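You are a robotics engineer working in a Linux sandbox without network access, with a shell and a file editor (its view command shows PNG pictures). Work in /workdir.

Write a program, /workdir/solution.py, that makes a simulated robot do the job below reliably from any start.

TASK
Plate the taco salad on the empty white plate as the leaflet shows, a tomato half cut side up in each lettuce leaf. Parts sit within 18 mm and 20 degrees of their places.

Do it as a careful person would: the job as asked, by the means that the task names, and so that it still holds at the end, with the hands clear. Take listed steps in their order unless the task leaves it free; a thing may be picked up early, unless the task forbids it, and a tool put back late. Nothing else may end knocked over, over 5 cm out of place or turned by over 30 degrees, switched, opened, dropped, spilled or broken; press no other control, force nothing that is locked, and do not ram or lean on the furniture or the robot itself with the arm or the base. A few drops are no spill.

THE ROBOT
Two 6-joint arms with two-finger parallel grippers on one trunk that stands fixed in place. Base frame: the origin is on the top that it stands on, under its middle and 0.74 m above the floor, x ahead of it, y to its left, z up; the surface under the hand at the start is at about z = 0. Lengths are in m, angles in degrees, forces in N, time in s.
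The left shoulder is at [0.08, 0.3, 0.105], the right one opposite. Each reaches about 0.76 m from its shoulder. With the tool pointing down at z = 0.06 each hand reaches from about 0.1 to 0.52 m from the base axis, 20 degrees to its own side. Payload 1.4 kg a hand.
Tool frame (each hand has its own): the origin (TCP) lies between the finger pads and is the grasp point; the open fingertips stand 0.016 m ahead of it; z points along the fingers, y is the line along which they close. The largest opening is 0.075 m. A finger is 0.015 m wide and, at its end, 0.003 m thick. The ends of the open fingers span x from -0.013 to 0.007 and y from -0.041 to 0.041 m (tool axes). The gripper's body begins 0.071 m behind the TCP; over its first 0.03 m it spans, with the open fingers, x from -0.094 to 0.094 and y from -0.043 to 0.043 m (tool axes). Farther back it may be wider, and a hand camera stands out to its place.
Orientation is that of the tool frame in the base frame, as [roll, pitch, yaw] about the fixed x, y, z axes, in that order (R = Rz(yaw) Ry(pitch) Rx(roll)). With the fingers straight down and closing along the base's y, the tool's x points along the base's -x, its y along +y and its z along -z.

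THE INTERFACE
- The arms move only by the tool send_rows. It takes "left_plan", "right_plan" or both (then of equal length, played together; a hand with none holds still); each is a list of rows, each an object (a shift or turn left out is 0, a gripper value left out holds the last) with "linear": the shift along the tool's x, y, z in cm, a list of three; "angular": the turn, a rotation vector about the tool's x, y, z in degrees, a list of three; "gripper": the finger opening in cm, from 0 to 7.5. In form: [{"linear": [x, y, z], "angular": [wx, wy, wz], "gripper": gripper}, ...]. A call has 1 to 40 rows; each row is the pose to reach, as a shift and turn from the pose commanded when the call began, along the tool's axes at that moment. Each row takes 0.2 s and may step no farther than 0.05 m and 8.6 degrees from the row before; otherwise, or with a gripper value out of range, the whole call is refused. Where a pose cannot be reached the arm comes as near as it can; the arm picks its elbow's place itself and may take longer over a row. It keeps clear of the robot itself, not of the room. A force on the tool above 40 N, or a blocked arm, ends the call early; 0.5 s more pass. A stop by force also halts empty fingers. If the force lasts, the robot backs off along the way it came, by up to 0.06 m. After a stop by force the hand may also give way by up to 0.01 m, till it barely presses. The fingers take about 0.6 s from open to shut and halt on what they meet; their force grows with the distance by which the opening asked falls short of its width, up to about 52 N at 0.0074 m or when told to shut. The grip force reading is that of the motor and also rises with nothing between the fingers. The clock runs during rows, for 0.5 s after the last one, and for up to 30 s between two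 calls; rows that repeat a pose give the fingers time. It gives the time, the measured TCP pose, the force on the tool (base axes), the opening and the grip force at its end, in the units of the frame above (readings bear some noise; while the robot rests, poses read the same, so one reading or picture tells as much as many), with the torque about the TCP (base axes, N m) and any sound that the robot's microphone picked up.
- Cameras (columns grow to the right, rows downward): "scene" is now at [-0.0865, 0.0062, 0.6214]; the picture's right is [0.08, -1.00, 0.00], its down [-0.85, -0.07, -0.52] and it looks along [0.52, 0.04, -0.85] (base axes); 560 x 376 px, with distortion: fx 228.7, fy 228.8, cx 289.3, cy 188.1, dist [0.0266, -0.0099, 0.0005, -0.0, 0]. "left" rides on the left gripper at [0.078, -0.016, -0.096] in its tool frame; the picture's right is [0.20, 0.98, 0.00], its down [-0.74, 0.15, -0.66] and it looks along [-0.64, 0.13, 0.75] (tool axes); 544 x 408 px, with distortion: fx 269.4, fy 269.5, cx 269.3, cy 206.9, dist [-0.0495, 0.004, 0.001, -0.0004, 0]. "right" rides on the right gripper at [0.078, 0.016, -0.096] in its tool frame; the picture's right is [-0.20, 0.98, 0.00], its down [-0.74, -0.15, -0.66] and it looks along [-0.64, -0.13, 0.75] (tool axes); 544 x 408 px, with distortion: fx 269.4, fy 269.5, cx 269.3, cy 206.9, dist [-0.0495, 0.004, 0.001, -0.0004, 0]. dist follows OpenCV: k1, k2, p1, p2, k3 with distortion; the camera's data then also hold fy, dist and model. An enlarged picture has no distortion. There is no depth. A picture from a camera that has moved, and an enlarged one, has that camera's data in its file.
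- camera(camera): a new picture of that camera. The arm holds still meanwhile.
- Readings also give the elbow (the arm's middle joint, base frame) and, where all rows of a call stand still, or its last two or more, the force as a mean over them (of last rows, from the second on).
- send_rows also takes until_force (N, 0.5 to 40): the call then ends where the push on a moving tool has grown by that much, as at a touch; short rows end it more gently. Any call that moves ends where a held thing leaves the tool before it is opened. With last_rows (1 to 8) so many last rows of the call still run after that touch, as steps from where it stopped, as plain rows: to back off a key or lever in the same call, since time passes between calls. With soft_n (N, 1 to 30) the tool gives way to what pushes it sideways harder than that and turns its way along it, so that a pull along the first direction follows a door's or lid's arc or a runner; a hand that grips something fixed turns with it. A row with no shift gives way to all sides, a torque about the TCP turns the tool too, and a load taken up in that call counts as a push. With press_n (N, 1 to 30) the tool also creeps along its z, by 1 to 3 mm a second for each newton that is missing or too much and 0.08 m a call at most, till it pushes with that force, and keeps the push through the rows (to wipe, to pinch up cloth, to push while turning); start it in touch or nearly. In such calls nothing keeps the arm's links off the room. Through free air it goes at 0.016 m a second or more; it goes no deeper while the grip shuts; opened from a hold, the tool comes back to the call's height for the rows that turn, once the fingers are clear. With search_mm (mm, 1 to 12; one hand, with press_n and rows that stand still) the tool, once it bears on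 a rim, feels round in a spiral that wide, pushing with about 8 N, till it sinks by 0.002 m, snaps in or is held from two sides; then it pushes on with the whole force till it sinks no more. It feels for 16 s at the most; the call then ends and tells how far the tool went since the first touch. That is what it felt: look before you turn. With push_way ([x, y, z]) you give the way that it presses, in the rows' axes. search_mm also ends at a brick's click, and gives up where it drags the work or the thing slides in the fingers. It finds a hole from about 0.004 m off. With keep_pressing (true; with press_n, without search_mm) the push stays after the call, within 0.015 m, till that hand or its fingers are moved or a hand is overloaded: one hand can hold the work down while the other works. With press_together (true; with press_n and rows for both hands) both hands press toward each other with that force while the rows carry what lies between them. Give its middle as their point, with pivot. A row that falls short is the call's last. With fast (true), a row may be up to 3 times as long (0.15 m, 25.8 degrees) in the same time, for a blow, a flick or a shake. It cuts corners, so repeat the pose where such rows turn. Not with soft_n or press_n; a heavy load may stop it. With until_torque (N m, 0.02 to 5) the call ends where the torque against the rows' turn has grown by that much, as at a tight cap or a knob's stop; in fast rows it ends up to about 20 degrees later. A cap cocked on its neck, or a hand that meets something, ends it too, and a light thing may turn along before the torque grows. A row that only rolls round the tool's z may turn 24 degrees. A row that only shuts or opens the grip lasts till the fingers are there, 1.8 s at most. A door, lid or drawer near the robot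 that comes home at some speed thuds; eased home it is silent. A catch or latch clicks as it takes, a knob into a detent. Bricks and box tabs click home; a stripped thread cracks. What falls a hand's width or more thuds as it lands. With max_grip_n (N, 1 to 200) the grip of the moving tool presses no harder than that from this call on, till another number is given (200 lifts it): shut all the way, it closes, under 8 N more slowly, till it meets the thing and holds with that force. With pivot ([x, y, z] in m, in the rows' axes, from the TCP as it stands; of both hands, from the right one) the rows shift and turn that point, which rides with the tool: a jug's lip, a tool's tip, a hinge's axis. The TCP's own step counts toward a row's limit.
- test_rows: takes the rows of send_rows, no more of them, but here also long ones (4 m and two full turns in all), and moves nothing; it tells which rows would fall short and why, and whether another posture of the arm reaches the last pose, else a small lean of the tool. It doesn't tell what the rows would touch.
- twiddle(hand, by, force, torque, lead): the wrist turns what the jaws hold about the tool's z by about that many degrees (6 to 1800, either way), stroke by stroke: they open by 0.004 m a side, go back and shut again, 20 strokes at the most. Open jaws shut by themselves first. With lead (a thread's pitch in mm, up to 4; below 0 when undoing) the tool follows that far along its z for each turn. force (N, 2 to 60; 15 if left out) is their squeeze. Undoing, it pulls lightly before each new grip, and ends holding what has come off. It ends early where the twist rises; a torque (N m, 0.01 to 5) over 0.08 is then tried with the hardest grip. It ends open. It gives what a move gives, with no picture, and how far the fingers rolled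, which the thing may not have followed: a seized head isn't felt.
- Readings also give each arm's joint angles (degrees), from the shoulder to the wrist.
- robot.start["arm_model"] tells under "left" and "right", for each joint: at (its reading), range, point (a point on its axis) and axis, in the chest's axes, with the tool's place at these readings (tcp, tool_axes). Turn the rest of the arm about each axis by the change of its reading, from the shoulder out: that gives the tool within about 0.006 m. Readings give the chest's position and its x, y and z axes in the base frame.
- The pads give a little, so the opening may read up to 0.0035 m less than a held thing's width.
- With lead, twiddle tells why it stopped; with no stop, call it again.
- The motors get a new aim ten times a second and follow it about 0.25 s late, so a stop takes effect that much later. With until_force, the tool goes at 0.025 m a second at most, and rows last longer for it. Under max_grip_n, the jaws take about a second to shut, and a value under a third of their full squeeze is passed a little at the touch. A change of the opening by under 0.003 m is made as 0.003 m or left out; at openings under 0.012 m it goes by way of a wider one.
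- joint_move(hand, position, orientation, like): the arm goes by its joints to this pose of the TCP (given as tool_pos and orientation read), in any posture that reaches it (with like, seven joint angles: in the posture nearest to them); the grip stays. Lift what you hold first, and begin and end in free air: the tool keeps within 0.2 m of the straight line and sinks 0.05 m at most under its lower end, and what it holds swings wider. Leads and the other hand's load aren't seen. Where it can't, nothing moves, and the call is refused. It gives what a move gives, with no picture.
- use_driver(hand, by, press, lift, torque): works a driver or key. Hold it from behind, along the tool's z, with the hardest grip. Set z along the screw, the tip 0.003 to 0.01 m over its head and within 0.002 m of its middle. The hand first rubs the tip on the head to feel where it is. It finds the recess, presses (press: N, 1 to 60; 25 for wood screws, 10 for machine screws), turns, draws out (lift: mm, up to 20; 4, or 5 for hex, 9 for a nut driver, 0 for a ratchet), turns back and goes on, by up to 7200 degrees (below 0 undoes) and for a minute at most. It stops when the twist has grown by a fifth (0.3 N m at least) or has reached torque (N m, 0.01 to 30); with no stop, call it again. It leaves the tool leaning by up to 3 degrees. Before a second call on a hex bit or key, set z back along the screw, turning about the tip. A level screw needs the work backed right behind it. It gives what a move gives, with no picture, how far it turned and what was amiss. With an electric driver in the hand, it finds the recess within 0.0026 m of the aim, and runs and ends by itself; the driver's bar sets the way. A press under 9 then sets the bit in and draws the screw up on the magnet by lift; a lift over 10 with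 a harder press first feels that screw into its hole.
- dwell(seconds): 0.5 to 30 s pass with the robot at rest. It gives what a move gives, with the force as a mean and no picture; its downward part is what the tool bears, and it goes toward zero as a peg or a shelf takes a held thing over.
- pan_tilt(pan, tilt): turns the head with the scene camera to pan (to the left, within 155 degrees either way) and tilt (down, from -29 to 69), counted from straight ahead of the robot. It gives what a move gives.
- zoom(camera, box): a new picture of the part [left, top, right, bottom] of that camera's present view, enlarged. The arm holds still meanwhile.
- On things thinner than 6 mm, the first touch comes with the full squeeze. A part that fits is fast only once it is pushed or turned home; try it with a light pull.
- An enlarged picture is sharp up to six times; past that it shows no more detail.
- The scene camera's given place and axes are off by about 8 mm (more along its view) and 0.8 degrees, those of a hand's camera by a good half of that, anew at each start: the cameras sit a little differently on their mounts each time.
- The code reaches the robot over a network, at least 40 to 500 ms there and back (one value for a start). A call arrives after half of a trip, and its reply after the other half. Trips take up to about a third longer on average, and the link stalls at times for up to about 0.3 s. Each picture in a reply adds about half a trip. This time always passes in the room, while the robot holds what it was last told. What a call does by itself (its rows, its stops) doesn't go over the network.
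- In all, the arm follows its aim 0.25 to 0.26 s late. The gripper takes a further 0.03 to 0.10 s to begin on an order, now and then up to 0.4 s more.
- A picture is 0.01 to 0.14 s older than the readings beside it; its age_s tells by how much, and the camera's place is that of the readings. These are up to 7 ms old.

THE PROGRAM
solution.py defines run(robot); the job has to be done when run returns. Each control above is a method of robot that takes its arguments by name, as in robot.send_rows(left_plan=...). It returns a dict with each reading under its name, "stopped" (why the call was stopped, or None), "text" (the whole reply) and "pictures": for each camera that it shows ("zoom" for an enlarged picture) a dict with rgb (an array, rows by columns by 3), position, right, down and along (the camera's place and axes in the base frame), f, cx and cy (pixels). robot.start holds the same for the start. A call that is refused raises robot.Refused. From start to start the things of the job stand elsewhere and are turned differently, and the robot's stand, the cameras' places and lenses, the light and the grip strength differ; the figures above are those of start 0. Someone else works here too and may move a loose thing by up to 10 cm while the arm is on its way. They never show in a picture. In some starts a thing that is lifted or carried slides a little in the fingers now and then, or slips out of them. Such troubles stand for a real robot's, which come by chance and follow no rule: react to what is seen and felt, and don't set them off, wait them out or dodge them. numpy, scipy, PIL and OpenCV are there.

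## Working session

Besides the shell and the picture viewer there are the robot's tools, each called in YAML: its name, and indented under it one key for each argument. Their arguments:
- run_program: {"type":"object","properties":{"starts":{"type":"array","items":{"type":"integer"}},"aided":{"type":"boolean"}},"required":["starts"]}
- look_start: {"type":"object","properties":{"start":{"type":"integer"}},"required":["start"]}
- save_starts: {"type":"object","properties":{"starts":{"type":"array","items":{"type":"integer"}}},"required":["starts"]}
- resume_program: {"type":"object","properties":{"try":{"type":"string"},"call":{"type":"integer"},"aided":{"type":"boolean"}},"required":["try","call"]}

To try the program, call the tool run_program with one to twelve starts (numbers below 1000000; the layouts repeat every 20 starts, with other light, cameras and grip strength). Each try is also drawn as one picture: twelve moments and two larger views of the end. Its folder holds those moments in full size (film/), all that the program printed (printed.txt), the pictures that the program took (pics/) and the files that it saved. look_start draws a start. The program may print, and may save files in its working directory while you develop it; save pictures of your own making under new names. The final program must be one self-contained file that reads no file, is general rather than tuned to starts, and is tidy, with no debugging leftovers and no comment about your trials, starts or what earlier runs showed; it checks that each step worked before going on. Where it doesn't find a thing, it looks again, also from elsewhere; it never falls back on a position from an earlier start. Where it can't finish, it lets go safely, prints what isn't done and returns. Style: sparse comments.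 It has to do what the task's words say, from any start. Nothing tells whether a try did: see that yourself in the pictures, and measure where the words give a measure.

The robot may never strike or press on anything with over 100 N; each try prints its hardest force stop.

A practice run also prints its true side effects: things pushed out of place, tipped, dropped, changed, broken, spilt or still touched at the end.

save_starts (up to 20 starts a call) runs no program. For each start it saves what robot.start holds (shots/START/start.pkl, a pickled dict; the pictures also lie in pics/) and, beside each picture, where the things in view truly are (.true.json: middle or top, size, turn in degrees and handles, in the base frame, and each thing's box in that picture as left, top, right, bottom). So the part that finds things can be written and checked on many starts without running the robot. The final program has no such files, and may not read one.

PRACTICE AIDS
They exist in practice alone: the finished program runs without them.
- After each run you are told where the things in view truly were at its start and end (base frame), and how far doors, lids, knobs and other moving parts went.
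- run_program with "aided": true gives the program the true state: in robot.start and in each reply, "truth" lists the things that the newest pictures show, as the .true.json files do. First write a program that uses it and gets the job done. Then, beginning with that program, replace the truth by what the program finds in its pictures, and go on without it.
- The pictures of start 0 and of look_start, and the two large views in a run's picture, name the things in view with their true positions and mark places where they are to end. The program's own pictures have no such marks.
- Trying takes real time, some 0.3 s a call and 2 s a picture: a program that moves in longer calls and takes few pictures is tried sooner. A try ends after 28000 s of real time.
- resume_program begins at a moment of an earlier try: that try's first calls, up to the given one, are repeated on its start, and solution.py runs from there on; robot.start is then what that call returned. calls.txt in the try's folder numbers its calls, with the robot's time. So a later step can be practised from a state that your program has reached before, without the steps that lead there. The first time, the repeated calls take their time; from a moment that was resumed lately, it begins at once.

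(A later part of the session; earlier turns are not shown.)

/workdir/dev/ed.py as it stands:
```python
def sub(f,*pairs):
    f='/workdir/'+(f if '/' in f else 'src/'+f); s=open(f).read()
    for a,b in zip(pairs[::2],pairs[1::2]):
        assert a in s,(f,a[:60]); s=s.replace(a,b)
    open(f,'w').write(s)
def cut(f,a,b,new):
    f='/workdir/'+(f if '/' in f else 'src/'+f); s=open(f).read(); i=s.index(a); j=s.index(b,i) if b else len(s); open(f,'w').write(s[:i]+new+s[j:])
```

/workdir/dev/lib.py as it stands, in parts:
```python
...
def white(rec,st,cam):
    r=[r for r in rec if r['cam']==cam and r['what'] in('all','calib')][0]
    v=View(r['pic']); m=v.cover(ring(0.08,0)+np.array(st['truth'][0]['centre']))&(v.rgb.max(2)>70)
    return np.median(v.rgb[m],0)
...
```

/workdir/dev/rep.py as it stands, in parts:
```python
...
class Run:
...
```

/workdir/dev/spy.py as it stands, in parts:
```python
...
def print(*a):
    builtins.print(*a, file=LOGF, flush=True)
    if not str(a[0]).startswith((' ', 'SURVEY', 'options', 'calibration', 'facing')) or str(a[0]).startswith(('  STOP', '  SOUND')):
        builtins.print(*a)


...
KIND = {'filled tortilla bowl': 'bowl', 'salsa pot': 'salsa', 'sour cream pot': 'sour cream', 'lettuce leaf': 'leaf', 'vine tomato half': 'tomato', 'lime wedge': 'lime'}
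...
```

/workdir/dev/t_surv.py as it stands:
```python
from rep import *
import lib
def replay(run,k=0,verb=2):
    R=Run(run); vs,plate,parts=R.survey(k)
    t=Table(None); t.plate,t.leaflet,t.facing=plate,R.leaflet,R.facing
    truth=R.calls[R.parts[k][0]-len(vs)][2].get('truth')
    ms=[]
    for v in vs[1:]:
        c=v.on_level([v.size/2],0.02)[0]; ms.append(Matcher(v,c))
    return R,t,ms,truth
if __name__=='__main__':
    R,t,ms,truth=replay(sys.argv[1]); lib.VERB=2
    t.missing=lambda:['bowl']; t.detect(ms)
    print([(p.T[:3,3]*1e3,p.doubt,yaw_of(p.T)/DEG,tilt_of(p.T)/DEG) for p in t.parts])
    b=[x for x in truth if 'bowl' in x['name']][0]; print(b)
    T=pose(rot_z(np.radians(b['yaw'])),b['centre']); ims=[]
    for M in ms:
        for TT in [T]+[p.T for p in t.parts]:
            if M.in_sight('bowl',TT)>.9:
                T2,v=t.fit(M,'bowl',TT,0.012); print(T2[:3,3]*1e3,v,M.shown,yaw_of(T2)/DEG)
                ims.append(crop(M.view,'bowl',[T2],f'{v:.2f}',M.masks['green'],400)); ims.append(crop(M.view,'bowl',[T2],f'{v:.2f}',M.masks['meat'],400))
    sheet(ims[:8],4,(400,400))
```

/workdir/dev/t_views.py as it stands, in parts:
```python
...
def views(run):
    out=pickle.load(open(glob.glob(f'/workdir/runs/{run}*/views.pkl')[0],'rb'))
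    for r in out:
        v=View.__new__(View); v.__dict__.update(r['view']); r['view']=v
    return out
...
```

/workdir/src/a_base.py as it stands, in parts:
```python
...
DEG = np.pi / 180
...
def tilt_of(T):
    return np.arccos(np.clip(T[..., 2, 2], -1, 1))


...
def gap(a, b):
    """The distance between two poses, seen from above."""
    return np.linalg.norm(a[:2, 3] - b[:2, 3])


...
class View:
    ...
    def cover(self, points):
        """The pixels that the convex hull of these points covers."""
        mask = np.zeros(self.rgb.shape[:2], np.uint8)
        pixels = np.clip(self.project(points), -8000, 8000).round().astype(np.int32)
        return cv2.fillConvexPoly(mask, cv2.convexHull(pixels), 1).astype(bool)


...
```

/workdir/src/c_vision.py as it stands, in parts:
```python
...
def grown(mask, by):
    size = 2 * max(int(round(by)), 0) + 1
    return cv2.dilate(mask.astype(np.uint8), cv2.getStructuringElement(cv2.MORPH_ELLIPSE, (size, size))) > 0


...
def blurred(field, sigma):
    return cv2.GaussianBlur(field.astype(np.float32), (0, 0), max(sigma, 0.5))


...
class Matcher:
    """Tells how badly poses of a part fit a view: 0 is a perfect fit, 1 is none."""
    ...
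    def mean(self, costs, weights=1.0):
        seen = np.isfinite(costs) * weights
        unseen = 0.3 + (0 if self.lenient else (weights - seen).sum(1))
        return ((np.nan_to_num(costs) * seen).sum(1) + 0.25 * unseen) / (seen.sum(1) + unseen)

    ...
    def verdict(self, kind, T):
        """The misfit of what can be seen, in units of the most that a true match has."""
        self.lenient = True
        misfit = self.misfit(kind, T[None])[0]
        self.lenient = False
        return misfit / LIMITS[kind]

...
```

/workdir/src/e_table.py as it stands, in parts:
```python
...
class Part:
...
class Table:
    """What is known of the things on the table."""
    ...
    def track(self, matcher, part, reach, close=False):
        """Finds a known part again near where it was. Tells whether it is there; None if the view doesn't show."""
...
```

```bash
cd /workdir/dev; cat > t_parts.py <<'E'
from rep import *
r=Run(sys.argv[1]); kind=sys.argv[2]; lo,hi=map(int,sys.argv[3:5])
for n,plate,parts in r.parts:
    if not lo<=n<=hi: continue
    tr={}
    for c in r.calls[max(0,n-12):n]:
        for t in c[2].get('truth') or []: tr[tuple(t['centre'])]=t
    tr=list(tr.values())
    for k,T in parts:
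        if k!=kind: continue
        c=[t for t in tr if KIND.get(t['name'])==k]
        t=min(c,key=lambda t:np.linalg.norm(t['centre']-T[:3,3])) if c else None
        print(n,T[:3,3]*1e3,'z axis',T[:3,2].round(2)*10,'tilt',round(tilt_of(T)/DEG),'| true',t and (np.array(t['centre'])*1e3,t['tilt'],t['yaw']),'plate',plate*1e3)
E
python t_parts.py 080_start87 tomato 220 315; python t_parts.py 077_start67 tomato 0 100; sed -n 1,75p ../src/c_vision.py
```

```text
230 [ 488.9 -377.9    7.8] z axis [ 0.  0. 10.] tilt 0 | true (array([ 488., -364.,    8.]), 0, 77.0) plate [341.   43.2   0. ]
230 [384.2 -37.8  17.2] z axis [ 2.1 -0.6  9.8] tilt 12 | true (array([383., -26.,  17.]), 0, -81.0) plate [341.   43.2   0. ]
230 [ 377.6 -338.6   16.4] z axis [ 0.  0. 10.] tilt 0 | true (array([ 378., -326.,   15.]), 0, 93.0) plate [341.   43.2   0. ]
262 [ 488.7 -377.8    7.9] z axis [ 0.  0. 10.] tilt 0 | true (array([ 488., -364.,    8.]), 0, 77.0) plate [341.1  43.2   0. ]
262 [384.1 -37.9  17.3] z axis [ 2.  -0.6  9.8] tilt 12 | true (array([383., -26.,  17.]), 0, -81.0) plate [341.1  43.2   0. ]
262 [444.5  52.3  17.3] z axis [ 0.  0. 10.] tilt 0 | true (array([443.,  64.,  18.]), 12, -169.0) plate [341.1  43.2   0. ]
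304 [ 488.7 -377.8    7.9] z axis [ 0.  0. 10.] tilt 0 | true (array([ 488., -364.,    8.]), 0, 77.0) plate [341.   43.2   0. ]
304 [384.1 -38.2  16.7] z axis [ 0.  0. 10.] tilt 0 | true (array([383., -26.,  17.]), 0, -81.0) plate [341.   43.2   0. ]
304 [443.8  44.6  18.1] z axis [ -0.2   0.7 -10. ] tilt 176 | true (array([439.,  57.,  22.]), 71, 137.0) plate [341.   43.2   0. ]
309 [ 488.5 -377.7    8.1] z axis [ 0.  0. 10.] tilt 0 | true (array([ 488., -364.,    8.]), 0, 77.0) plate [341.   43.2   0. ]
309 [384.3 -37.8  17.1] z axis [ 2.2 -0.7  9.7] tilt 13 | true (array([383., -26.,  17.]), 0, -81.0) plate [341.   43.2   0. ]
309 [443.8  44.8  17.8] z axis [ -0.1   0.6 -10. ] tilt 177 | true (array([439.,  57.,  22.]), 71, 137.0) plate [341.   43.2   0. ]
314 [ 488.6 -377.8    8. ] z axis [ 0.  0. 10.] tilt 0 | true (array([ 488., -364.,    8.]), 0, 77.0) plate [341.   43.2   0. ]
314 [384.  -38.   17.3] z axis [ 2.  -0.3  9.8] tilt 12 | true (array([383., -26.,  17.]), 0, -81.0) plate [341.   43.2   0. ]
314 [443.7  44.7  18. ] z axis [ -0.1   0.7 -10. ] tilt 176 | true (array([439.,  57.,  22.]), 71, 137.0) plate [341.   43.2   0. ]
43 [ 479.9 -380.     8. ] z axis [ 0.  0. 10.] tilt 0 | true (array([ 488., -364.,    8.]), 0, 77.0) plate [339.5  39.4   0. ]
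43 [ 370.6 -340.3   15.6] z axis [-1.9  0.8  9.8] tilt 12 | true (array([ 378., -326.,   15.]), 0, 93.0) plate [339.5  39.4   0. ]
43 [ 360.  -287.5   15.5] z axis [-1.8  0.6  9.8] tilt 11 | true (array([ 367., -273.,   15.]), 0, -90.0) plate [339.5  39.4   0. ]
73 [ 479.7 -380.1    8.1] z axis [ 0.  0. 10.] tilt 0 | true (array([ 488., -364.,    8.]), 0, 77.0) plate [339.5  39.4   0. ]
73 [ 369.3 -340.2   15.8] z axis [ 0.  0. 10.] tilt 0 | true (array([ 378., -326.,   15.]), 0, 93.0) plate [339.5  39.4   0. ]
73 [ 359.  -287.5   15.7] z axis [ 0.  0. 10.] tilt 0 | true (array([ 367., -273.,   15.]), 0, -90.0) plate [339.5  39.4   0. ]


# ------------------------------------------------------------------ shapes

def lime_skin(along, arc):
    x, turn = (v.ravel() for v in np.meshgrid(along, arc))
    radius = 0.0245 * np.sqrt(1 - (x / 0.029) ** 2)
    normals = np.stack([x * 0.64, radius * np.cos(turn), radius * np.sin(turn)], 1)
    return np.stack([x, normals[:, 1] - 0.012, normals[:, 2] - 0.012], 1), normals / 0.024


def lime_flesh():
    side = np.array([[x, -0.012, z] for x in np.linspace(-0.016, 0.016, 5) for z in (-0.009, -0.002, 0.004)])
    ends = np.array([[x, y, z] for x in (-0.021, 0.021) for y, z in ((-0.009, -0.009), (-0.009, 0), (0, -0.009))])
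    normals = [[0, -1, 0]] * len(side) + [[0, 0, -1]] * len(side) + (np.sign(ends) * [1, 0, 0]).tolist()
    return np.vstack([side, side[:, [0, 2, 1]], ends]), np.array(normals)


def patch(z, *radii):
    points = np.vstack([ring(radius, z, count=12) for radius in radii])
    return points, np.tile(UP, (len(points), 1))


def tomato_red():
    face, up = patch(0.008, 0.0135)
    skin = np.vstack([ring(np.cos(t), -np.sin(t), count=8) for t in (0.3, 0.7, 1.1)])
    return np.vstack([face, 0.008 * UP + 0.0135 * skin]), np.vstack([up, skin])


RIM = ring(0.0548 + 0.0042 * np.cos(np.arange(80) * np.pi / 5), 0.0265, count=80)
POT = np.vstack([ring(0.0225, 0.015, count=24), ring(0.0215, -0.015, count=24)])
POT_LIPS = ring(0.0221, 0.015, count=32), ring(0.0194, 0.0148, count=32)
SHAPES = {
    'bowl': np.vstack([RIM, ring(0.047, 0.0), ring(0.032, -0.027)]),
    'leaf': np.vstack([ring(0.0424, 0.0103, 0.0231, 40), ring(0.037, -0.002, 0.0205, 24),
                       ring(0.022, -0.0105, 0.012, 12)]),
    'tomato': np.vstack([ring(0.0153, 0.008, count=32),
                         *(ring(0.0146 * np.cos(t), 0.008 - 0.0164 * np.sin(t), count=20)
                           for t in (0.3, 0.6, 0.9, 1.2, 1.5))]),
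    'sour cream': POT,
    'salsa': POT,
    'lime': np.vstack([lime_skin(np.linspace(-0.021, 0.021, 11), np.linspace(0, np.pi / 2, 8))[0],
                       [[-0.021, -0.012, -0.012], [0.021, -0.012, -0.012]]]),
}
OUTLINES = {'leaf': 'leafy', 'lime': 'leafy', 'tomato': 'ripe'}
BLEED = 0.00035
LIPS = {'salsa': ('dark', 'ripe'), 'sour cream': ('blue', 'blue')}
MARKS = {
    'leaf': [('leafy', patch(0.002, 0.006, 0.015))],
    'lime': [('skin', lime_skin(np.linspace(-0.017, 0.017, 5), np.linspace(0.2, 1.37, 5))), ('flesh', lime_flesh())],
    'tomato': [('core', patch(0.008, 0.0015)), ('red', tomato_red())],
    'salsa': [('black', patch(0.015, 0.0212)), ('ripe', patch(0.012, 0.006, 0.014))],
    'sour cream': [('blue', patch(0.015, 0.0212)), ('white', patch(0.012, 0.006, 0.014))],
}
LIMITS = {'bowl': 0.48, 'leaf': 0.28, 'lime': 0.2, 'tomato': 0.4, 'salsa': 0.36, 'sour cream': 0.28}


# ------------------------------------------------------------------ vision

WAYS = ring(1, 0, count=28)[:, :2].astype(np.float32)
RANDOM = np.random.default_rng(0)


def grown(mask, by):
    size = 2 * max(int(round(by)), 0) + 1
    return cv2.dilate(mask.astype(np.uint8), cv2.getStructuringElement(cv2.MORPH_ELLIPSE, (size, size))) > 0


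def shrunk(mask, by):
    return ~grown(~mask, by)


def filled(mask):
    mask = mask.astype(np.uint8)
    contours = cv2.findContours(mask, cv2.RETR_EXTERNAL, cv2.CHAIN_APPROX_SIMPLE)[0]
```

```bash
cd /workdir/dev; python t_views.py 080_start91 hover toma; sed -n 75,246p ../src/c_vision.py
```

```text
    contours = cv2.findContours(mask, cv2.RETR_EXTERNAL, cv2.CHAIN_APPROX_SIMPLE)[0]
    return cv2.drawContours(mask, contours, -1, 1, -1) > 0


def blobs(mask, least=1):
    count, labels, stats, _ = cv2.connectedComponentsWithStats(mask.astype(np.uint8))
    return [labels == i for i in range(1, count) if stats[i, cv2.CC_STAT_AREA] >= least]


def touching(mask, seeds):
    labels = cv2.connectedComponents(mask.astype(np.uint8))[1]
    return np.isin(labels, labels[seeds & mask])


def depth_inside(mask):
    return cv2.distanceTransform(mask.astype(np.uint8), cv2.DIST_L2, cv2.DIST_MASK_PRECISE)


def blurred(field, sigma):
    return cv2.GaussianBlur(field.astype(np.float32), (0, 0), max(sigma, 0.5))


def sample(field, pixels):
    flat = pixels.reshape(-1, pixels.shape[-2], 2).astype(np.float32)
    return cv2.remap(field, flat, None, cv2.INTER_LINEAR, borderValue=np.nan).reshape(pixels.shape[:-1])


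def colours(view, scale):
    """Masks of the colours that tell the things apart; scale is in pixels a metre."""
    balanced = blurred(view.rgb, 0.0003 * scale) / view.white.astype(np.float32)
    hue, sat, value = cv2.split(cv2.cvtColor(balanced, cv2.COLOR_RGB2HSV))
    hue = np.where(hue > 320, hue - 360, hue)
    green = (hue > np.where(sat > 0.55, 47, 57)) & (hue < 150) & (value > 0.1) & ~view.blocked
    green &= sat > np.interp(value, (0.1, 0.2, 0.3, 0.6), (0.75, 0.45, 0.38, 0.17))
    red = (hue < 24) & (sat > 0.55) & (value > 0.2) & ~view.blocked
    pink = (hue < 19) & (sat > 0.24) & (value > 0.2) & ~view.blocked
    glare = (np.abs(hue) < 14) & (sat > 0.09) & (sat < 0.55) & (value > 0.9) & ~view.blocked
    ripe = filled(touching(red | pink | glare, red | glare & pink))
    pale = blurred(balanced[..., 2] / (balanced[..., 0] + 0.01), 0.0007 * scale)
    skin = green & (sat > 0.7) & (hue > 72)
    return {
        'green': green,
        'leafy': filled(green | grown(touching(ripe, grown(green, 0.003 * scale)), 0.0015 * scale)),
        'skin': skin,
        'flesh': green & ~skin,
        'red': red | glare,
        'ripe': ripe,
        'scarlet': red & (hue > 10.5) & (sat > 0.7),
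        'core': shrunk(ripe, 0.001 * scale) & (pale > np.percentile(pale[red] if red.any() else 1, 25) + 0.08),
        'blue': (hue > 190) & (hue < 250) & (sat > 0.25) & (value > 0.08),
        'dark': (balanced[..., 1] < 0.18) | ripe,
        'black': ~red & (value < 0.3),
        'meat': blurred(balanced[..., 1], 0.001 * scale) < 0.25,
        'white': (sat < 0.24) & (value > 0.3),
        'wood': (hue > 26) & (hue < 50) & (sat > 0.4),
    }


def search(cost, T, spread, rounds=18, count=160):
    """The cheapest pose near T, by drawing poses ever closer round the best ones."""
    mean, cover, spread = np.zeros(6), np.eye(6), np.array(spread)
    for _ in range(rounds):
        drawn = RANDOM.multivariate_normal(mean, cover, count, method='cholesky')
        best = drawn[np.argsort(cost(nudged(T, drawn * spread)))[:count // 8]]
        cover = 0.35 * cover + 0.65 * (best - mean).T @ (best - mean) / len(best) + 1e-8 * np.eye(6)
        mean = best.mean(0)
    return nudged(T, mean * spread)


class Matcher:
    """Tells how badly poses of a part fit a view: 0 is a perfect fit, 1 is none."""

    def __init__(self, view, near):
        self.view, self.lenient = view, False
        self.scale = view.focal[0] / max((near - view.T[:3, 3]) @ view.T[:3, 2], 0.05)
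        self.masks = colours(view, self.scale)
        red, green, blue = cv2.split(np.log(blurred(view.rgb, 0.0004 * self.scale) + 4))
        self.whole = {'tan': red - blue, 'light': red + green}
        self.hide([])

    def hide(self, parts):
        """Leaves out what these parts cover."""
        self.hidden, self.fields = self.view.blocked.copy(), {}
        for part in parts:
            self.hidden |= grown(self.view.cover(part.points), 0.001 * self.scale)

    def field(self, name):
        """The distance into a mask in metres; not a number where the view is blocked."""
        if name not in self.whole:
            mask = self.masks[name]
            signed = np.where(mask, depth_inside(mask) - 0.5, 0.5 - depth_inside(~mask)) / self.scale
            self.whole[name] = np.clip(signed, -1, 1)
        if name not in self.fields:
            self.fields[name] = np.where(self.hidden, np.nan, self.whole[name]).astype(np.float32)
        return self.fields[name]

    def at(self, name, T, points):
        return sample(self.field(name), self.view.project(apply(T, points)))

    def eye(self, T):
        return (inv(T) @ self.view.T[:, 3])[:, :3]

    def mean(self, costs, weights=1.0):
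        seen = np.isfinite(costs) * weights
        unseen = 0.3 + (0 if self.lenient else (weights - seen).sum(1))
        return ((np.nan_to_num(costs) * seen).sum(1) + 0.25 * unseen) / (seen.sum(1) + unseen)

    def in_sight(self, kind, T):
        """The share of the part that this view would show."""
        return np.isfinite(self.at('light', T, SHAPES[kind])).mean(-1)

    def verdict(self, kind, T):
        """The misfit of what can be seen, in units of the most that a true match has."""
        self.lenient = True
        misfit = self.misfit(kind, T[None])[0]
        self.lenient = False
        return misfit / LIMITS[kind]

    def misfit(self, kind, T):
        if kind == 'bowl':
            return self.bowl_misfit(T)
        off, weights = self.lip_offsets(kind, T) if kind in LIPS else self.outline_offsets(kind, T)
        total = self.mean(np.tanh(np.hypot(off, 0.0003) / 0.003) - 0.1, weights)
        for name, (points, normals) in MARKS[kind]:
            rays = self.eye(T)[:, None] - points
            facing = np.clip(3 * (rays * normals).sum(2) / np.linalg.norm(rays, axis=2) - 0.3, 0, 1)
            total += 0.25 * self.mean(0.5 - 0.5 * np.tanh(self.at(name, T, points) / 0.0007 + 0.5), facing)
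        return total

    def outline_offsets(self, kind, T):
        pixels = self.view.project(apply(T, SHAPES[kind])).astype(np.float32)
        corners = np.take_along_axis(pixels, (pixels @ WAYS.T).argmax(1)[..., None], 1)
        sides = np.roll(corners, 1, 1) - corners
        lengths = np.tile(np.linalg.norm(sides, axis=2), 3) + 1e-6
        outline = np.hstack([corners + share * sides for share in (0.1, 0.5, 0.9)])
        return sample(self.field(OUTLINES[kind]), outline) - BLEED, lengths / lengths.mean(1, keepdims=True)

    def lip_offsets(self, kind, T):
        """A pot's lip shows its outer edge on the far side and its inner edge on the near side."""
        outer, inner = (self.at(name, T, points) for name, points in zip(LIPS[kind], POT_LIPS))
        towards = self.eye(T)[:, :2] / np.linalg.norm(self.eye(T)[:, :2], axis=1, keepdims=True)
        return np.where(towards @ POT_LIPS[0][:, :2].T > 0.007, inner, outer), 1.0

    def bowl_misfit(self, T):
        eye = self.eye(T)[:, None]

        def open_to_view(points):
            crossing = points + (eye - points) * (0.0265 - points[:, 2:]) / (eye[..., 2:] - points[:, 2:])
            return np.clip((0.052 - np.linalg.norm(crossing[..., :2], axis=2)) / 0.004, 0, 1)

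        filling = np.vstack([ring(radius, 0.003, count=24) for radius in (0.024, 0.034, 0.041)])
        lettuce = filling[:48][filling[:48, 0] > 0.004] + 0.009 * UP
        meat = filling[filling[:, 0] < -0.008] + 0.002 * UP
        inside = lambda name, points: 0.5 + 0.5 * np.tanh(self.at(name, T, points) / 0.002)
        total = 0.3 * self.mean(np.abs(open_to_view(lettuce) - inside('green', lettuce)))
        total += 0.3 * self.mean(np.abs(open_to_view(meat) - inside('meat', meat)))
        total += 0.3 * self.mean(np.maximum(inside('meat', RIM), inside('green', RIM)))
        if self.lenient:
            total += 0.4 * np.maximum(self.mean(1 - inside('meat', meat), open_to_view(meat)) - 0.4, 0)
            shown = self.mean(open_to_view(filling) * np.maximum(inside('meat', filling), inside('green', filling)))
            self.shown = shown  #D
            total += 3 * np.maximum(0.2 - shown, 0)
        pixels = self.view.project(apply(T, RIM))
        along = np.roll(pixels, -1, 1) - np.roll(pixels, 1, 1)
        across = along[..., ::-1] * [-1, 1] * self.scale / (np.linalg.norm(along, axis=2, keepdims=True) + 1e-9)
        beside = lambda name, by: sample(self.field(name), pixels + across * by)
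        step = sum(beside('tan', -by) - beside('tan', by) for by in (0.0015, 0.004))
        ridge = 2 * beside('light', 0) - beside('light', 0.0025) - beside('light', -0.0025)
        rays = eye - RIM
        skyline = np.clip(2.5 - (rays[..., :2] * RIM[:, :2]).sum(2) / (0.011 * rays[..., 2]), 0, 1)
        total += 0.3 * self.mean(0.5 - 0.5 * np.tanh(step / 0.6), skyline)
        return total + 0.3 * self.mean(0.5 - 0.5 * np.tanh(ridge / 0.6))
```

View /tmp/a.png

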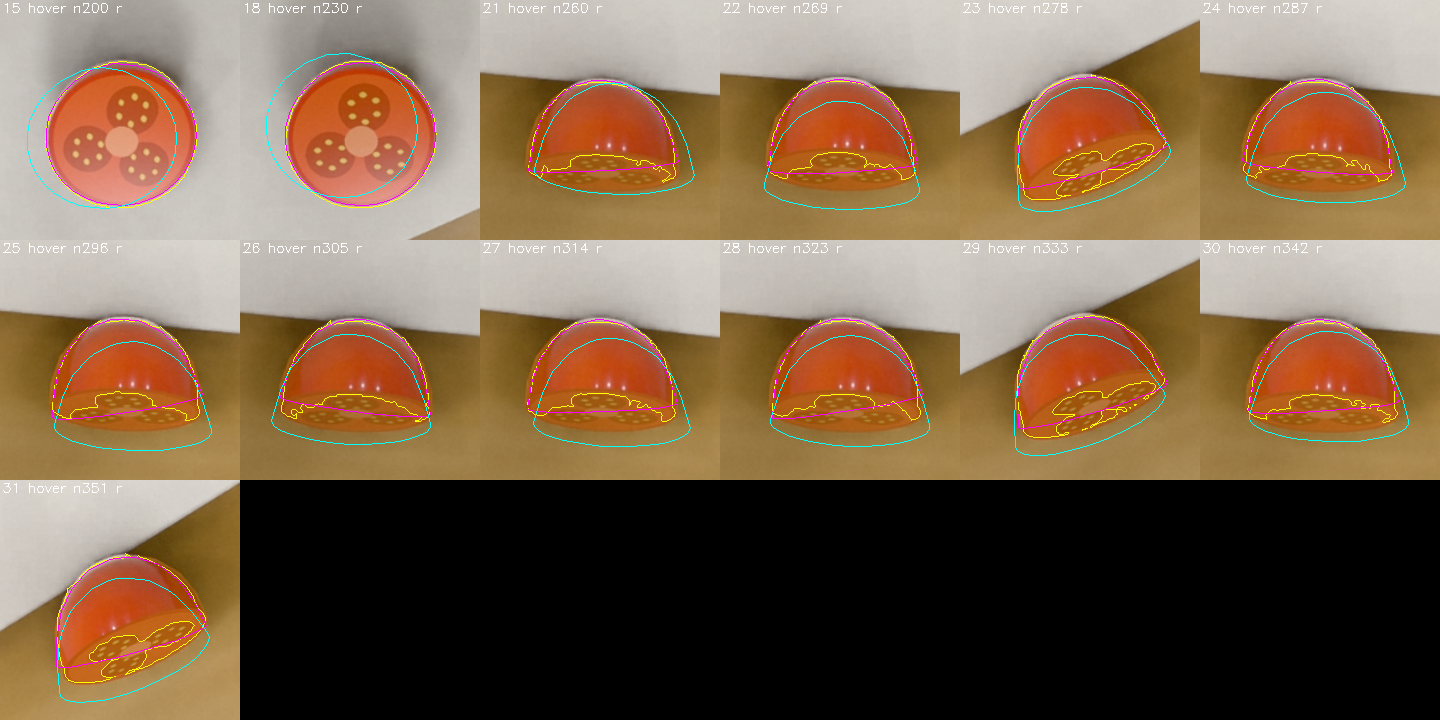

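```bash
cd /workdir/dev; cat > t_hue.py <<'E'
from rep import *
def hsv(v,scale):
    b=blurred(v.rgb,0.0003*scale)/v.white.astype(np.float32); h,s,val=cv2.split(cv2.cvtColor(b,cv2.COLOR_RGB2HSV)); return np.where(h>320,h-360,h),s,val
for d in sorted(glob.glob('/workdir/runs/'+sys.argv[1]+'/views.pkl')):
    V=views(d.split('/')[3]); last=None
    for r in V:
        if r['label']!='hover' or r['kind']!='tomato': continue
        if last is not None and gap(last,r['T'])<0.02: continue
        last=r['T']
        v=r['view']; M=Matcher(v,r['T'][:3,3]); h,s,val=hsv(v,M.scale)
        cov=v.cover(Part('tomato',r['T']).points); far=~grown(cov,0.008*M.scale)&~v.blocked&(s>0.4)&(h<55)&(h>20)&(val>0.2)&~grown(M.masks['ripe'],0.004*M.scale)
        near=grown(cov,0.005*M.scale)&(s>0.55)
        if tilt_of(r['T'])>0.3: print(d.split('/')[3],r['n'],'tilt',round(tilt_of(r['T'])/DEG),'wood',np.percentile(h[far],[0.5,5,50]) if far.sum()>200 else '', 'hist',np.histogram(h[near],np.arange(16,44,2))[0]*100//cov.sum())
E
python t_hue.py '0[78][079]_*'
```

```text
070_start44 305 tilt 33 wood [32.2 33.1 34.6] hist [ 9 11 36  8  4  3  2  2  8 15 10  0  0]
070_start51 270 tilt 48 wood [33.8 34.2 35.4] hist [ 2  3 11 14  9  6  3  2  5 43  6  0  0]
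070_start53 277 tilt 20 wood [36.7 37.  37.6] hist [25 31  3  5  1  1  0  0  0  0  0  0  0]
070_start54 464 tilt 18 wood [33.7 34.4 35.4] hist [ 2  2  1  1  1  1  1  1  2 22 14  0  0]
070_start54 513 tilt 36 wood [34.2 34.9 36.1] hist [ 9  9 23 16  7  4  4  3  4 32 22  0  0]
070_start55 203 tilt 56 wood [32.  32.8 34.2] hist [0 0 0 0 0 0 0 0 0 0 0 0 0]
070_start55 246 tilt 50 wood [32.6 33.3 34.9] hist [ 6  7 33  8  4  3  2  1  5 27 12  0  0]
070_start56 385 tilt 35 wood [32.3 33.5 35. ] hist [ 8  7 37  6  5  2  2  2 10 24 11  1  0]
077_start54 287 tilt 39 wood [32.6 33.4 35.1] hist [49 21  4  5  1  1  1  1  5  8 15  0  0]
077_start56 318 tilt 37 wood [33.  33.8 35.2] hist [ 5 30 21  5  5  2  2  3  2 21 20  0  0]
077_start60 279 tilt 46 wood [32.  33.  34.5] hist [12 15 36  9  4  3  2  2 10  8  9  0  0]
077_start60 309 tilt 44 wood [34.5 34.9 36.1] hist [12 11  8 24 11  6  4  2  3 15 27  0  0]
077_start62 264 tilt 22 wood [33.8 34.5 36.5] hist [31 29  7  5  2  2  2  2  2 14 21  3  0]
077_start65 242 tilt 35 wood [31.2 32.3 34.1] hist [ 5 21 27  8  3  3  2  2  5  8  7  0  0]
077_start65 273 tilt 42 wood [31.9 32.7 34.6] hist [ 8  9 27 13  6  4  3  1  4 21  4  0  0]
077_start68 227 tilt 36 wood [30.9 32.1 33.9] hist [10 10 30 11  4  3  2  2  2  8  8  0  0]
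077_start68 258 tilt 35 wood [32.4 33.3 34.8] hist [11 44  6  5  2  2  2  2  3 36 16  0  0]
077_start72 262 tilt 20 wood [33.7 34.5 36.6] hist [52  9  7  4  2  2  2  2  2 14 32  7  0]
077_start72 292 tilt 50 wood [34.3 35.4 36.7] hist [22 21 27  5  5  3  2  2  2  3 38 12  0]
079_start64 294 tilt 35 wood [33.5 34.6 36.2] hist [ 0  0  0  0  0  0  0  0  3  7 20  1  0]
079_start69 200 tilt 38 wood [33.7 34.3 36.4] hist [ 7 10 41  9  7  4  3  3  3 33 24  5  0]
079_start71 323 tilt 58 wood [35.3 36.5 37.2] hist [ 8  3  4 11 18 10  8  4  4  8 35  1  0]
079_start74 339 tilt 37 wood [32.9 34.5 36.4] hist [25 43  3  3  5  2  1  2  3 13 23  2  0]
079_start74 429 tilt 19 wood [34.  34.5 35.7] hist [23  4  4  5  2  2  2  2  2 13 31  1  0]
079_start75 263 tilt 55 wood [34.6 35.1 37. ] hist [10  5 19 18  5  5  2  2  2  5 48 12  0]
079_start82 367 tilt 22 wood [33.9 34.4 36.2] hist [47 11  7  4  2  2  2  2  4 25 25  0  0]
079_start94 301 tilt 37 wood [35.7 36.5 38. ] hist [10 25 28  6  6  3  3  3  2  4 43 14  0]
080_start71 276 tilt 58 wood [35.3 36.4 37.1] hist [ 6  3  5 12 17  9  8  4  6  9 36  0  0]
080_start80 309 tilt 47 wood [35.2 35.9 37.3] hist [16 20 37  5  4  5  2  2  2  2 24 25  0]
080_start80 340 tilt 58 wood [35.6 36.5 37.9] hist [28 14  8 29 10  8  5  4  2  6 23 21  0]
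080_start82 313 tilt 23 wood [33.6 34.6 36.1] hist [53  6  7  3  2  2  2  3  3 33 18  0  0]
080_start85 279 tilt 35 wood [32.2 32.8 34. ] hist [ 7 35 12  7  3  3  2  2  6 12  1  0  0]
080_start85 309 tilt 42 wood [32.5 33.3 34.9] hist [10  9 40  8  4  3  2  2  6 30  5  0  0]
080_start88 243 tilt 36 wood [34.7 35.5 37.4] hist [12 46 11  3  5  2  2  2  2  3 33 22  0]
080_start88 276 tilt 36 wood [34.8 35.6 36.9] hist [13 47  8  4  5  2  2  2  2  3 36 17  0]
080_start91 260 tilt 58 wood [35.5 36.  36.7] hist [ 8  4  4 12 16 12  7  4  3  7 41  0  0]
```

```bash
cd /workdir/dev; cat t_hover.py; cat t_det.py; nproc
```

```text
from rep import *
from multiprocessing import Pool
import lib; lib.VERB=0
from t_cal2 import RUNS
def one(name):
    r=Run(name); out=[]
    for x in views(name):
        if x['label']!='hover': continue
        tr=min([q for q in x['truth'] if KIND.get(q['name'])==x['kind']] or [None],key=lambda q:np.linalg.norm(np.array(q['centre'])-x['T'][:3,3]) if q else 0)
        if tr is None or np.linalg.norm(np.array(tr['centre'])-x['T'][:3,3])>0.028: continue
        n,plate,parts=[p for p in r.parts if p[0]<x['n']][-1]
        row=[]
        for extra in EXTRA:
            t=Table(None); t.plate=plate; t.parts=[Part(*p) for p in parts if gap(p[1],x['before'])>0.015 or p[0]!=x['kind']]
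            t.level=lambda *a,t=t:(lambda l,u:(l,np.hypot(u,extra)))(*Table.level(t,*a))
            p=Part(x['kind'],x['before']); s=t.track(Matcher(x['view'],p.T[:3,3]),p,0.012,True)
            row.append((p.verdict[0],tilt_of(p.T)/DEG-tr['tilt'],(p.T[2,3]-tr['centre'][2])*1e3))
        out.append((name,x['n'],x['kind'],x['side'],row))
    return out
EXTRA=[0.005]
if __name__=='__main__':
    res=sum(Pool(os.cpu_count()).map(one,RUNS),[]); pickle.dump(res,open('/tmp/hover.pkl','wb'))
    for k in STOCK:
        a=np.array([x[4] for x in res if x[2]==k])
        print(k,len(a),*[f"| v {a[:,j,0].mean():.2f} p95 {np.percentile(a[:,j,0],95):.2f} tilt>9: {(abs(a[:,j,1])>9).sum()} z {a[:,j,2].mean():.1f}±{a[:,j,2].std():.1f}" for j in range(len(EXTRA))])
    for x in res:
        if (x[0],x[1]) in (('070_start53',277),('070_start53',474),('070_start55',203),('070_start55',209),('070_start57',259)): print(x[:4],np.round(x[4],2).tolist())
from t_surv import *
class H:
    def zoom(s,points): print('   (would zoom)',points.mean(0)*1e3); return s.v
for run in sys.argv[1].split(','):
    R,t,ms,truth=replay(run); lib.VERB=int(sys.argv[2]) if len(sys.argv)>2 else 1; t.head=H(); t.head.v=ms[0].view
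    t.detect(ms); TT=[x for x in truth if x['name'] in KIND]
    out=[]
    for p in t.parts:
        d,x=min(((np.linalg.norm((p.T[:3,3]-x['centre'])[:2]),x) for x in TT if KIND[x['name']]==p.kind),key=lambda z:z[0])
        out.append(f"{p.kind[:3]}{p.doubt:.2f}"+(f'!!{d*1e3:.0f}' if d>.025 else '')+(f"t{tilt_of(p.T)/DEG:.0f}/{x['tilt']}" if x['tilt']>8 or tilt_of(p.T)>.2 else ''))
    print(run,len(ms),*out,t.missing())
2
```

```bash
cd /workdir/dev; cat > t_tilt.py <<'E'
from rep import *
from multiprocessing import Pool
import lib; lib.VERB=0
RUNS=[d.split('/')[3] for d in sorted(glob.glob('/workdir/runs/0[78][079]_*/views.pkl'))]
def one(name):
    r=Run(name); out=[]; last=None
    for x in views(name):
        if x['label']!='hover' or x['kind']!='tomato': continue
        tr=min([q for q in x['truth'] if KIND.get(q['name'])==x['kind']] or [None],key=lambda q:np.linalg.norm(np.array(q['centre'])-x['T'][:3,3]) if q else 0)
        if tr is None or np.linalg.norm(np.array(tr['centre'])-x['T'][:3,3])>0.028: continue
        n,plate,parts=[p for p in r.parts if p[0]<x['n']][-1]
        t=Table(None); t.plate=plate; t.parts=[Part(*p) for p in parts if gap(p[1],x['before'])>0.015 or p[0]!=x['kind']]
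        p=Part(x['kind'],x['before']); s=t.track(Matcher(x['view'],p.T[:3,3]),p,0.012,True)
        out.append((name,x['n'],tr['tilt'],p.verdict[0],tilt_of(p.T)/DEG-tr['tilt'],(p.T[2,3]-tr['centre'][2])*1e3))
    return out
if __name__=='__main__':
    res=sum(Pool(2).map(one,RUNS),[]); pickle.dump(res,open('/tmp/tilt_%s.pkl'%sys.argv[1],'wb'))
    a=np.array([x[2:] for x in res])
    for m in (a[:,0]<8,a[:,0]>=8):
        b=a[m]; print(len(b),'v %.2f p95 %.2f tilt err %.1f +- %.1f >9: %d z %.1f +- %.1f'%(b[:,1].mean(),np.percentile(b[:,1],95),b[:,2].mean(),b[:,2].std(),(abs(b[:,2])>9).sum(),b[:,3].mean(),b[:,3].std()))
    print([(x[0][4:],x[1],x[2],round(x[4])) for x in res if abs(x[4])>9])
E
time python t_tilt.py old
cat > e.py <<'E'
from ed import *
sub('c_vision.py', "    red = (hue < 24) & (sat > 0.55) & (value > 0.2) & ~view.blocked\n", """    lit = (value > 0.2) & ~view.blocked
    browns = hue[lit & (sat > 0.4) & (hue < 50) & ~grown(lit & (sat > 0.55) & (hue < 24), 0.006 * scale)]
    red = lit & (sat > 0.55) & (hue < (np.clip(np.percentile(browns, 1) - 4, 24, 30) if len(browns) > 500 else 24))
""", "    pink = (hue < 19) & (sat > 0.24) & (value > 0.2) & ~view.blocked\n", "    pink = lit & (sat > 0.24) & (hue < 19)\n")
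E
python e.py; time python t_tilt.py new
```

```text
135 v 0.06 p95 0.11 tilt err 0.1 +- 1.2 >9: 1 z 0.1 +- 2.3
71 v 0.22 p95 0.48 tilt err 0.8 +- 8.9 >9: 33 z -0.9 +- 2.4
[('start53', 277, 0, 14), ('start54', 243, 17, -17), ('start54', 331, 17, -17), ('start54', 338, 17, -17), ('start60', 338, 14, -14), ('start60', 346, 14, -14), ('start60', 354, 14, -14), ('start70', 264, 17, -17), ('start71', 323, 47, 11), ('start71', 332, 47, 11), ('start71', 341, 47, 11), ('start71', 350, 47, 11), ('start71', 359, 47, 11), ('start71', 368, 47, 11), ('start74', 429, 28, -10), ('start94', 237, 17, -17), ('start94', 258, 13, -13), ('start71', 276, 47, 11), ('start80', 340, 44, 14), ('start80', 349, 44, 14), ('start80', 358, 44, 14), ('start80', 367, 44, 14), ('start80', 376, 44, 14), ('start91', 260, 47, 11), ('start91', 269, 47, 11), ('start91', 278, 47, 11), ('start91', 287, 47, 11), ('start91', 296, 47, 10), ('start91', 305, 47, 12), ('start91', 314, 47, 10), ('start91', 323, 47, 11), ('start91', 333, 47, 11), ('start91', 342, 47, 11), ('start91', 351, 47, 10)]
135 v 0.06 p95 0.12 tilt err 0.1 +- 1.2 >9: 1 z 0.9 +- 2.4
71 v 0.15 p95 0.33 tilt err -3.1 +- 5.5 >9: 11 z 2.2 +- 2.7
[('start53', 277, 0, 14), ('start54', 243, 17, -17), ('start54', 331, 17, -17), ('start54', 338, 17, -17), ('start60', 338, 14, -14), ('start60', 346, 14, -14), ('start60', 354, 14, -14), ('start70', 264, 17, -17), ('start71', 323, 47, 9), ('start74', 429, 28, -10), ('start94', 237, 17, -17), ('start94', 258, 13, -13)]
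real	0m14.697s
user	0m25.259s
sys	0m2.102s

real	0m15.659s
user	0m27.095s
sys	0m2.030s
```

```bash
cd /workdir/dev; for v in "5, 24, 29" "6, 24, 28" "7, 24, 28"; do cp ../src/c_vision.py /tmp/cv.py; sed -i "s/browns, 1) - 4, 24, 30/browns, 1) - $v/" ../src/c_vision.py; echo $v; python t_tilt.py x | cut -c1-500; cp /tmp/cv.py ../src/c_vision.py; done; cat t_surv.py | head -40
```

```text
5, 24, 29
135 v 0.06 p95 0.11 tilt err 0.1 +- 1.2 >9: 1 z 0.8 +- 2.3
71 v 0.15 p95 0.32 tilt err -2.9 +- 5.2 >9: 10 z 1.7 +- 2.4
[('start53', 277, 0, 14), ('start54', 243, 17, -17), ('start54', 331, 17, -17), ('start54', 338, 17, -17), ('start60', 338, 14, -14), ('start60', 346, 14, -14), ('start60', 354, 14, -14), ('start70', 264, 17, -17), ('start74', 429, 28, -11), ('start94', 258, 13, -13), ('start71', 276, 47, 9)]
6, 24, 28
135 v 0.06 p95 0.10 tilt err 0.1 +- 1.2 >9: 1 z 0.6 +- 2.3
71 v 0.15 p95 0.31 tilt err -2.6 +- 5.3 >9: 10 z 1.5 +- 2.5
[('start53', 277, 0, 14), ('start54', 243, 17, -17), ('start54', 331, 17, -17), ('start54', 338, 17, -17), ('start60', 338, 14, -14), ('start60', 346, 14, -14), ('start60', 354, 14, -14), ('start70', 264, 17, -17), ('start74', 429, 28, -9), ('start94', 258, 13, -13), ('start71', 276, 47, 9)]
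7, 24, 28
135 v 0.06 p95 0.10 tilt err 0.1 +- 1.2 >9: 1 z 0.6 +- 2.3
71 v 0.15 p95 0.31 tilt err -2.7 +- 5.7 >9: 12 z 1.4 +- 2.7
[('start53', 277, 0, 14), ('start54', 243, 17, -17), ('start54', 331, 17, -17), ('start54', 338, 17, -17), ('start60', 338, 14, -14), ('start60', 346, 14, -14), ('start60', 354, 14, -14), ('start70', 264, 17, -17), ('start71', 323, 47, 9), ('start74', 429, 28, -9), ('start94', 237, 17, -17), ('start94', 258, 13, -13), ('start71', 276, 47, 9)]
from rep import *
import lib
def replay(run,k=0,verb=2):
    R=Run(run); vs,plate,parts=R.survey(k)
    t=Table(None); t.plate,t.leaflet,t.facing=plate,R.leaflet,R.facing
    truth=R.calls[R.parts[k][0]-len(vs)][2].get('truth')
    ms=[]
    for v in vs[1:]:
        c=v.on_level([v.size/2],0.02)[0]; ms.append(Matcher(v,c))
    return R,t,ms,truth
if __name__=='__main__':
    R,t,ms,truth=replay(sys.argv[1]); lib.VERB=2
    t.missing=lambda:['bowl']; t.detect(ms)
    print([(p.T[:3,3]*1e3,p.doubt,yaw_of(p.T)/DEG,tilt_of(p.T)/DEG) for p in t.parts])
    b=[x for x in truth if 'bowl' in x['name']][0]; print(b)
    T=pose(rot_z(np.radians(b['yaw'])),b['centre']); ims=[]
    for M in ms:
        for TT in [T]+[p.T for p in t.parts]:
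            if M.in_sight('bowl',TT)>.9:
                T2,v=t.fit(M,'bowl',TT,0.012); print(T2[:3,3]*1e3,v,M.shown,yaw_of(T2)/DEG)
                ims.append(crop(M.view,'bowl',[T2],f'{v:.2f}',M.masks['green'],400)); ims.append(crop(M.view,'bowl',[T2],f'{v:.2f}',M.masks['meat'],400))
    sheet(ims[:8],4,(400,400))
```

```bash
cd /workdir/dev; R=$(ls -d ../runs/080_* ../runs/079_* | xargs -n1 basename | tr '\n' ',' | sed 's/,$//'); sed -i "s/browns, 1) - 4, 24, 30/browns, 1) - 6, 24, 24/" ../src/c_vision.py; python t_det.py $R 0 > /tmp/old.txt & sleep 5; sed -i "s/browns, 1) - 6, 24, 24/browns, 1) - 6, 24, 28/" ../src/c_vision.py; python t_det.py $R 0 > /tmp/new.txt; wait; paste -d'\n' /tmp/old.txt /tmp/new.txt | grep -v would | sed 's/bow[^ ]* //; s/lea[^ ]* //g; s/lim[^ ]* //g; s/sou[^ ]* //' | cut -c1-150
```

```text
079_start64 7 sal0.12 tom0.13t37/38 tom0.18 tom0.20t13/0 []
079_start64 7 sal0.12 tom0.20t13/0 tom0.21t34/38 tom0.29 []
079_start66 23 sal0.14 tom0.16 tom0.16 tom0.17 ['cream']
079_start66 23 sal0.15 tom0.19 tom0.22 tom0.23 ['cream']
079_start69 9 sal0.28t13/12 tom0.14 tom0.15 tom0.32t43/38 []
079_start69 9 sal0.28t12/12 tom0.15t35/38 tom0.24 tom0.24 []
079_start71 8 sal0.11 tom0.23t13/0 tom0.28t20/0 tom0.37t46/47 []
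079_start71 8 sal0.11 tom0.22t13/0 tom0.26t54/47 tom0.26t18/0 []
079_start73 22 sal0.12 tom0.14 tom0.14t20/0 tom0.21 []
079_start73 22 sal0.13 tom0.15t19/0 tom0.23 tom0.35 []
079_start74 6 sal0.09 tom0.18t0/17 tom0.26t42/38 tom0.31 []
079_start74 6 sal0.09 tom0.28t0/17 tom0.32 tom0.89t175/38 []
079_start75 8 sal0.13 tom0.17t50/54 tom0.21t14/0 tom0.23t13/0 []
079_start75 8 sal0.12 tom0.21t14/0 tom0.23t14/0 tom0.27t57/54 []
079_start77 7 sal0.34 tom0.17 tom0.25 tom0.32 []
079_start77 7 sal0.27 tom0.09 tom0.21 tom0.33 []
079_start78 14 sal0.09t12/12 tom0.11 tom0.20 tom0.29 []
079_start78 14 sal0.10t12/12 tom0.12 tom0.20 tom0.29 []
079_start79 11 sal0.15 tom0.24 tom0.26 tom0.29 []
079_start79 11 sal0.15 tom0.26 tom0.29 tom0.33 []
079_start82 8 sal0.12 tom0.21t25/26 tom0.27t15/0 tom0.29 []
079_start94 6 sal0.12 tom0.22t0/17 tom0.32 tom0.47t57/38 []
079_start82 8 sal0.11 tom0.22t21/26 tom0.24 tom0.27t15/0 []
079_start94 6 sal0.14 tom0.28t0/17 tom0.31 tom0.85!!815t47/0 []
080_start71 8 sal0.10 tom0.23t12/0 tom0.26t20/0 tom0.32t47/47 []
080_start71 8 sal0.13 tom0.23t13/0 tom0.25t54/47 tom0.25t19/0 []
080_start73 20 sal0.13 tom0.15t19/0 tom0.16 tom0.20 []
080_start73 20 sal0.11 tom0.15t20/0 tom0.24 tom0.31 []
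080_start80 11 sal0.15 tom0.16t12/0 tom0.33t46/44 tom0.44t54/47 []
080_start81 8 sal0.19t16/17 tom0.13 tom0.16 tom0.18 []
080_start80 11 sal0.16 tom0.15t12/0 tom0.21t46/47 tom0.24t43/44 []
080_start81 8 sal0.19t16/17 tom0.16 tom0.29 tom0.30 []
080_start82 10 sal0.16 tom0.20t25/26 tom0.28t15/0 tom0.34 []
080_start82 10 sal0.18 tom0.21t22/26 tom0.28t16/0 tom0.29t12/0 []
080_start83 8 sal0.14 tom0.17 tom0.19 tom0.34 []
080_start85 7 sal0.22 tom0.09 tom0.17t39/38 tom0.21t47/44 []
080_start83 8 sal0.14 tom0.16t14/0 tom0.31 tom0.33 []
080_start85 7 sal0.22 tom0.07t42/44 tom0.13 tom0.16t36/38 []
080_start87 9 sal0.10 tom0.12 tom0.25 tom0.29 []
080_start88 7 sal0.16 tom0.13t37/37 tom0.18t37/38 tom0.19 []
080_start87 9 sal0.11 tom0.19 tom0.25 tom0.29 []
080_start88 7 sal0.20 tom0.18t34/37 tom0.19t35/38 tom0.32 []
080_start91 8 sal0.16 tom0.19t14/0 tom0.25t12/0 tom0.25t46/47 []
080_start93 8 sal0.14 tom0.09 tom0.12t15/0 tom0.16 []
080_start91 8 sal0.17 tom0.20t14/0 tom0.25t12/0 tom0.27t54/47 []
080_start93 8 sal0.14 tom0.12t16/0 tom0.16 tom0.27 []
080_start97 9 sal0.13 tom0.18 tom0.26t13/0 tom0.34 []




080_start97 9 sal0.13 tom0.26t13/0 tom0.29 tom0.38 []
```

```bash
cd /workdir/dev; cat > e.py <<'E'
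from ed import *
cut('c_vision.py', "    browns = hue[", "    pink = lit", """    browns = hue[lit & (sat > 0.4) & (hue < 50) & ~grown(lit & (sat > 0.55) & (hue < 24), 0.006 * scale)]
    # From close by, red is taken to reach nearly up to the browns round it: a cut face seen aslant looks orange.
    close = view.T[2, 3] < 0.35 and len(browns) > 500
    red = lit & (sat > 0.55) & (hue < (np.clip(np.percentile(browns, 1) - 6, 24, 28) if close else 24))
""")
E
python e.py; python t_tilt.py x | cut -c1-200; cd ..; for s in 73 93 85; do echo == $s; grep -v "touch\|SHORT" runs/080_start$s/log.txt | grep -B7 -A1 "^  put" | grep -A8 "options \[([0-9.]*, 68, 'l', False" | cut -c1-170; done
```

```text
135 v 0.06 p95 0.10 tilt err 0.1 +- 1.2 >9: 1 z 0.6 +- 2.3
71 v 0.15 p95 0.31 tilt err -2.7 +- 5.7 >9: 12 z 1.6 +- 2.6
[('start53', 277, 0, 14), ('start54', 243, 17, -17), ('start54', 331, 17, -17), ('start54', 338, 17, -17), ('start60', 338, 14, -14), ('start60', 346, 14, -14), ('start60', 354, 14, -14), ('start70', 
== 73
== 93
options [(4.3, 68, 'l', False), (45.5, 68, 'r', False)]
  hover tomato True (0.15 1.00) shift [ 13.7 -11.3  -3.1] z 5.6 tilt 0 | err [ 17.7 -16.7  -3. ] yaw -16 ttilt 0 z 0.017
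  shut True 0.0284 2.2 tilt 10 opening 41 elbow 125
  in hand 0.12 [-1.4  0.3 -1. ] [-0.2  0.2 -0.1] 0.0284 2.4 | err [-1.1  4.6 -1.4] yaw -19 ttilt 1 z 0.067
  rim [45, 45] 44 [ 14.8 -11.6  -1. ]
  set down 1.7 tilt 10 lean 0 off [0. 0. 0.] elbow 123
  rim [61, 61] 61 [ 0.3 -1.   1.2]
  put (0.18 1.00) [-3.4  0.6 -2.6] yaw 79 tilt 0 | err [13.4 -6.3 -2.3] yaw 3 ttilt 0 z 0.017
SURVEY 358 11  worst bowl 0.48 bow3/5 lea2/3 lea7/3 lea2/5 tom4/3 tom10/2 tom6/4
options [(4.7, 68, 'l', False), (24.0, 68, 'r', False)]
  hover tomato True (0.12 1.00) shift [ 15.1 -11.6  -3. ] z 5.6 tilt 0 | err [ 19.8 -16.7  -3.1] yaw -2 ttilt 0 z 0.017
  shut True 0.028 4.7 tilt 10 opening 41 elbow 126
  in hand 0.1 [-1.1  0.3 -0.9] [-0.1  0.1  0.2] 0.028 4.1 | err [-0.5  2.9 -1.8] yaw -4 ttilt 1 z 0.068
  rim [45, 45] 44 [ 14.9 -10.3  -0.6]
  set down 1.7 tilt 3 lean 10 off [0.  0.  0.1] elbow 126
  rim [64, 64] 64 [-1.4  0.2  0.9]
  put (0.09 1.00) [-2.9 -0.1 -1.3] yaw 76 tilt 0 | err [11.4 -7.  -1. ] yaw -3 ttilt 0 z 0.017
SURVEY 390 11  worst bowl 0.49 bow3/5 lea2/3 lea9/4 lea2/5 tom4/4 tom11/2 tom6/4
options [(10.0, 68, 'l', False), (1000.1, 68, 'r', False)]
  hover leaf True (0.55 1.00) shift [10.3 -0.7  3.5] z 9.6 tilt 0 | err [13.6 -6.5  3.1] yaw -1 ttilt 0 z 0.017
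  shut True 0.0442 1.8 tilt 13 opening 56 elbow 125
  in hand 0.37 [ 0.6 -0.5  0.6] [ 3.9  2.6 -1.3] 0.0442 1.3 | err [ 3.9 -6.5  3.5] yaw -1 ttilt 6 z 0.049
  rim [45, 45] 45 [ 4.2 -1.1 -1.3]
  set down 2.4 tilt 14 lean 6 off [1.3 3.3 1.4] elbow 121
  rim [67, 67] 66 [ 0.4 -0.5  0.5]
  put (0.51 1.00) [3.9 2.4 2. ] yaw -3 tilt 0 | err [ 9.4 -7.5  1.5] yaw -4 ttilt 0 z 0.017
SURVEY 419 11  worst bowl 0.48 bow3/5 lea2/3 lea3/4 lea2/5 tom3/4 tom5/2 tom6/2
== 85
```

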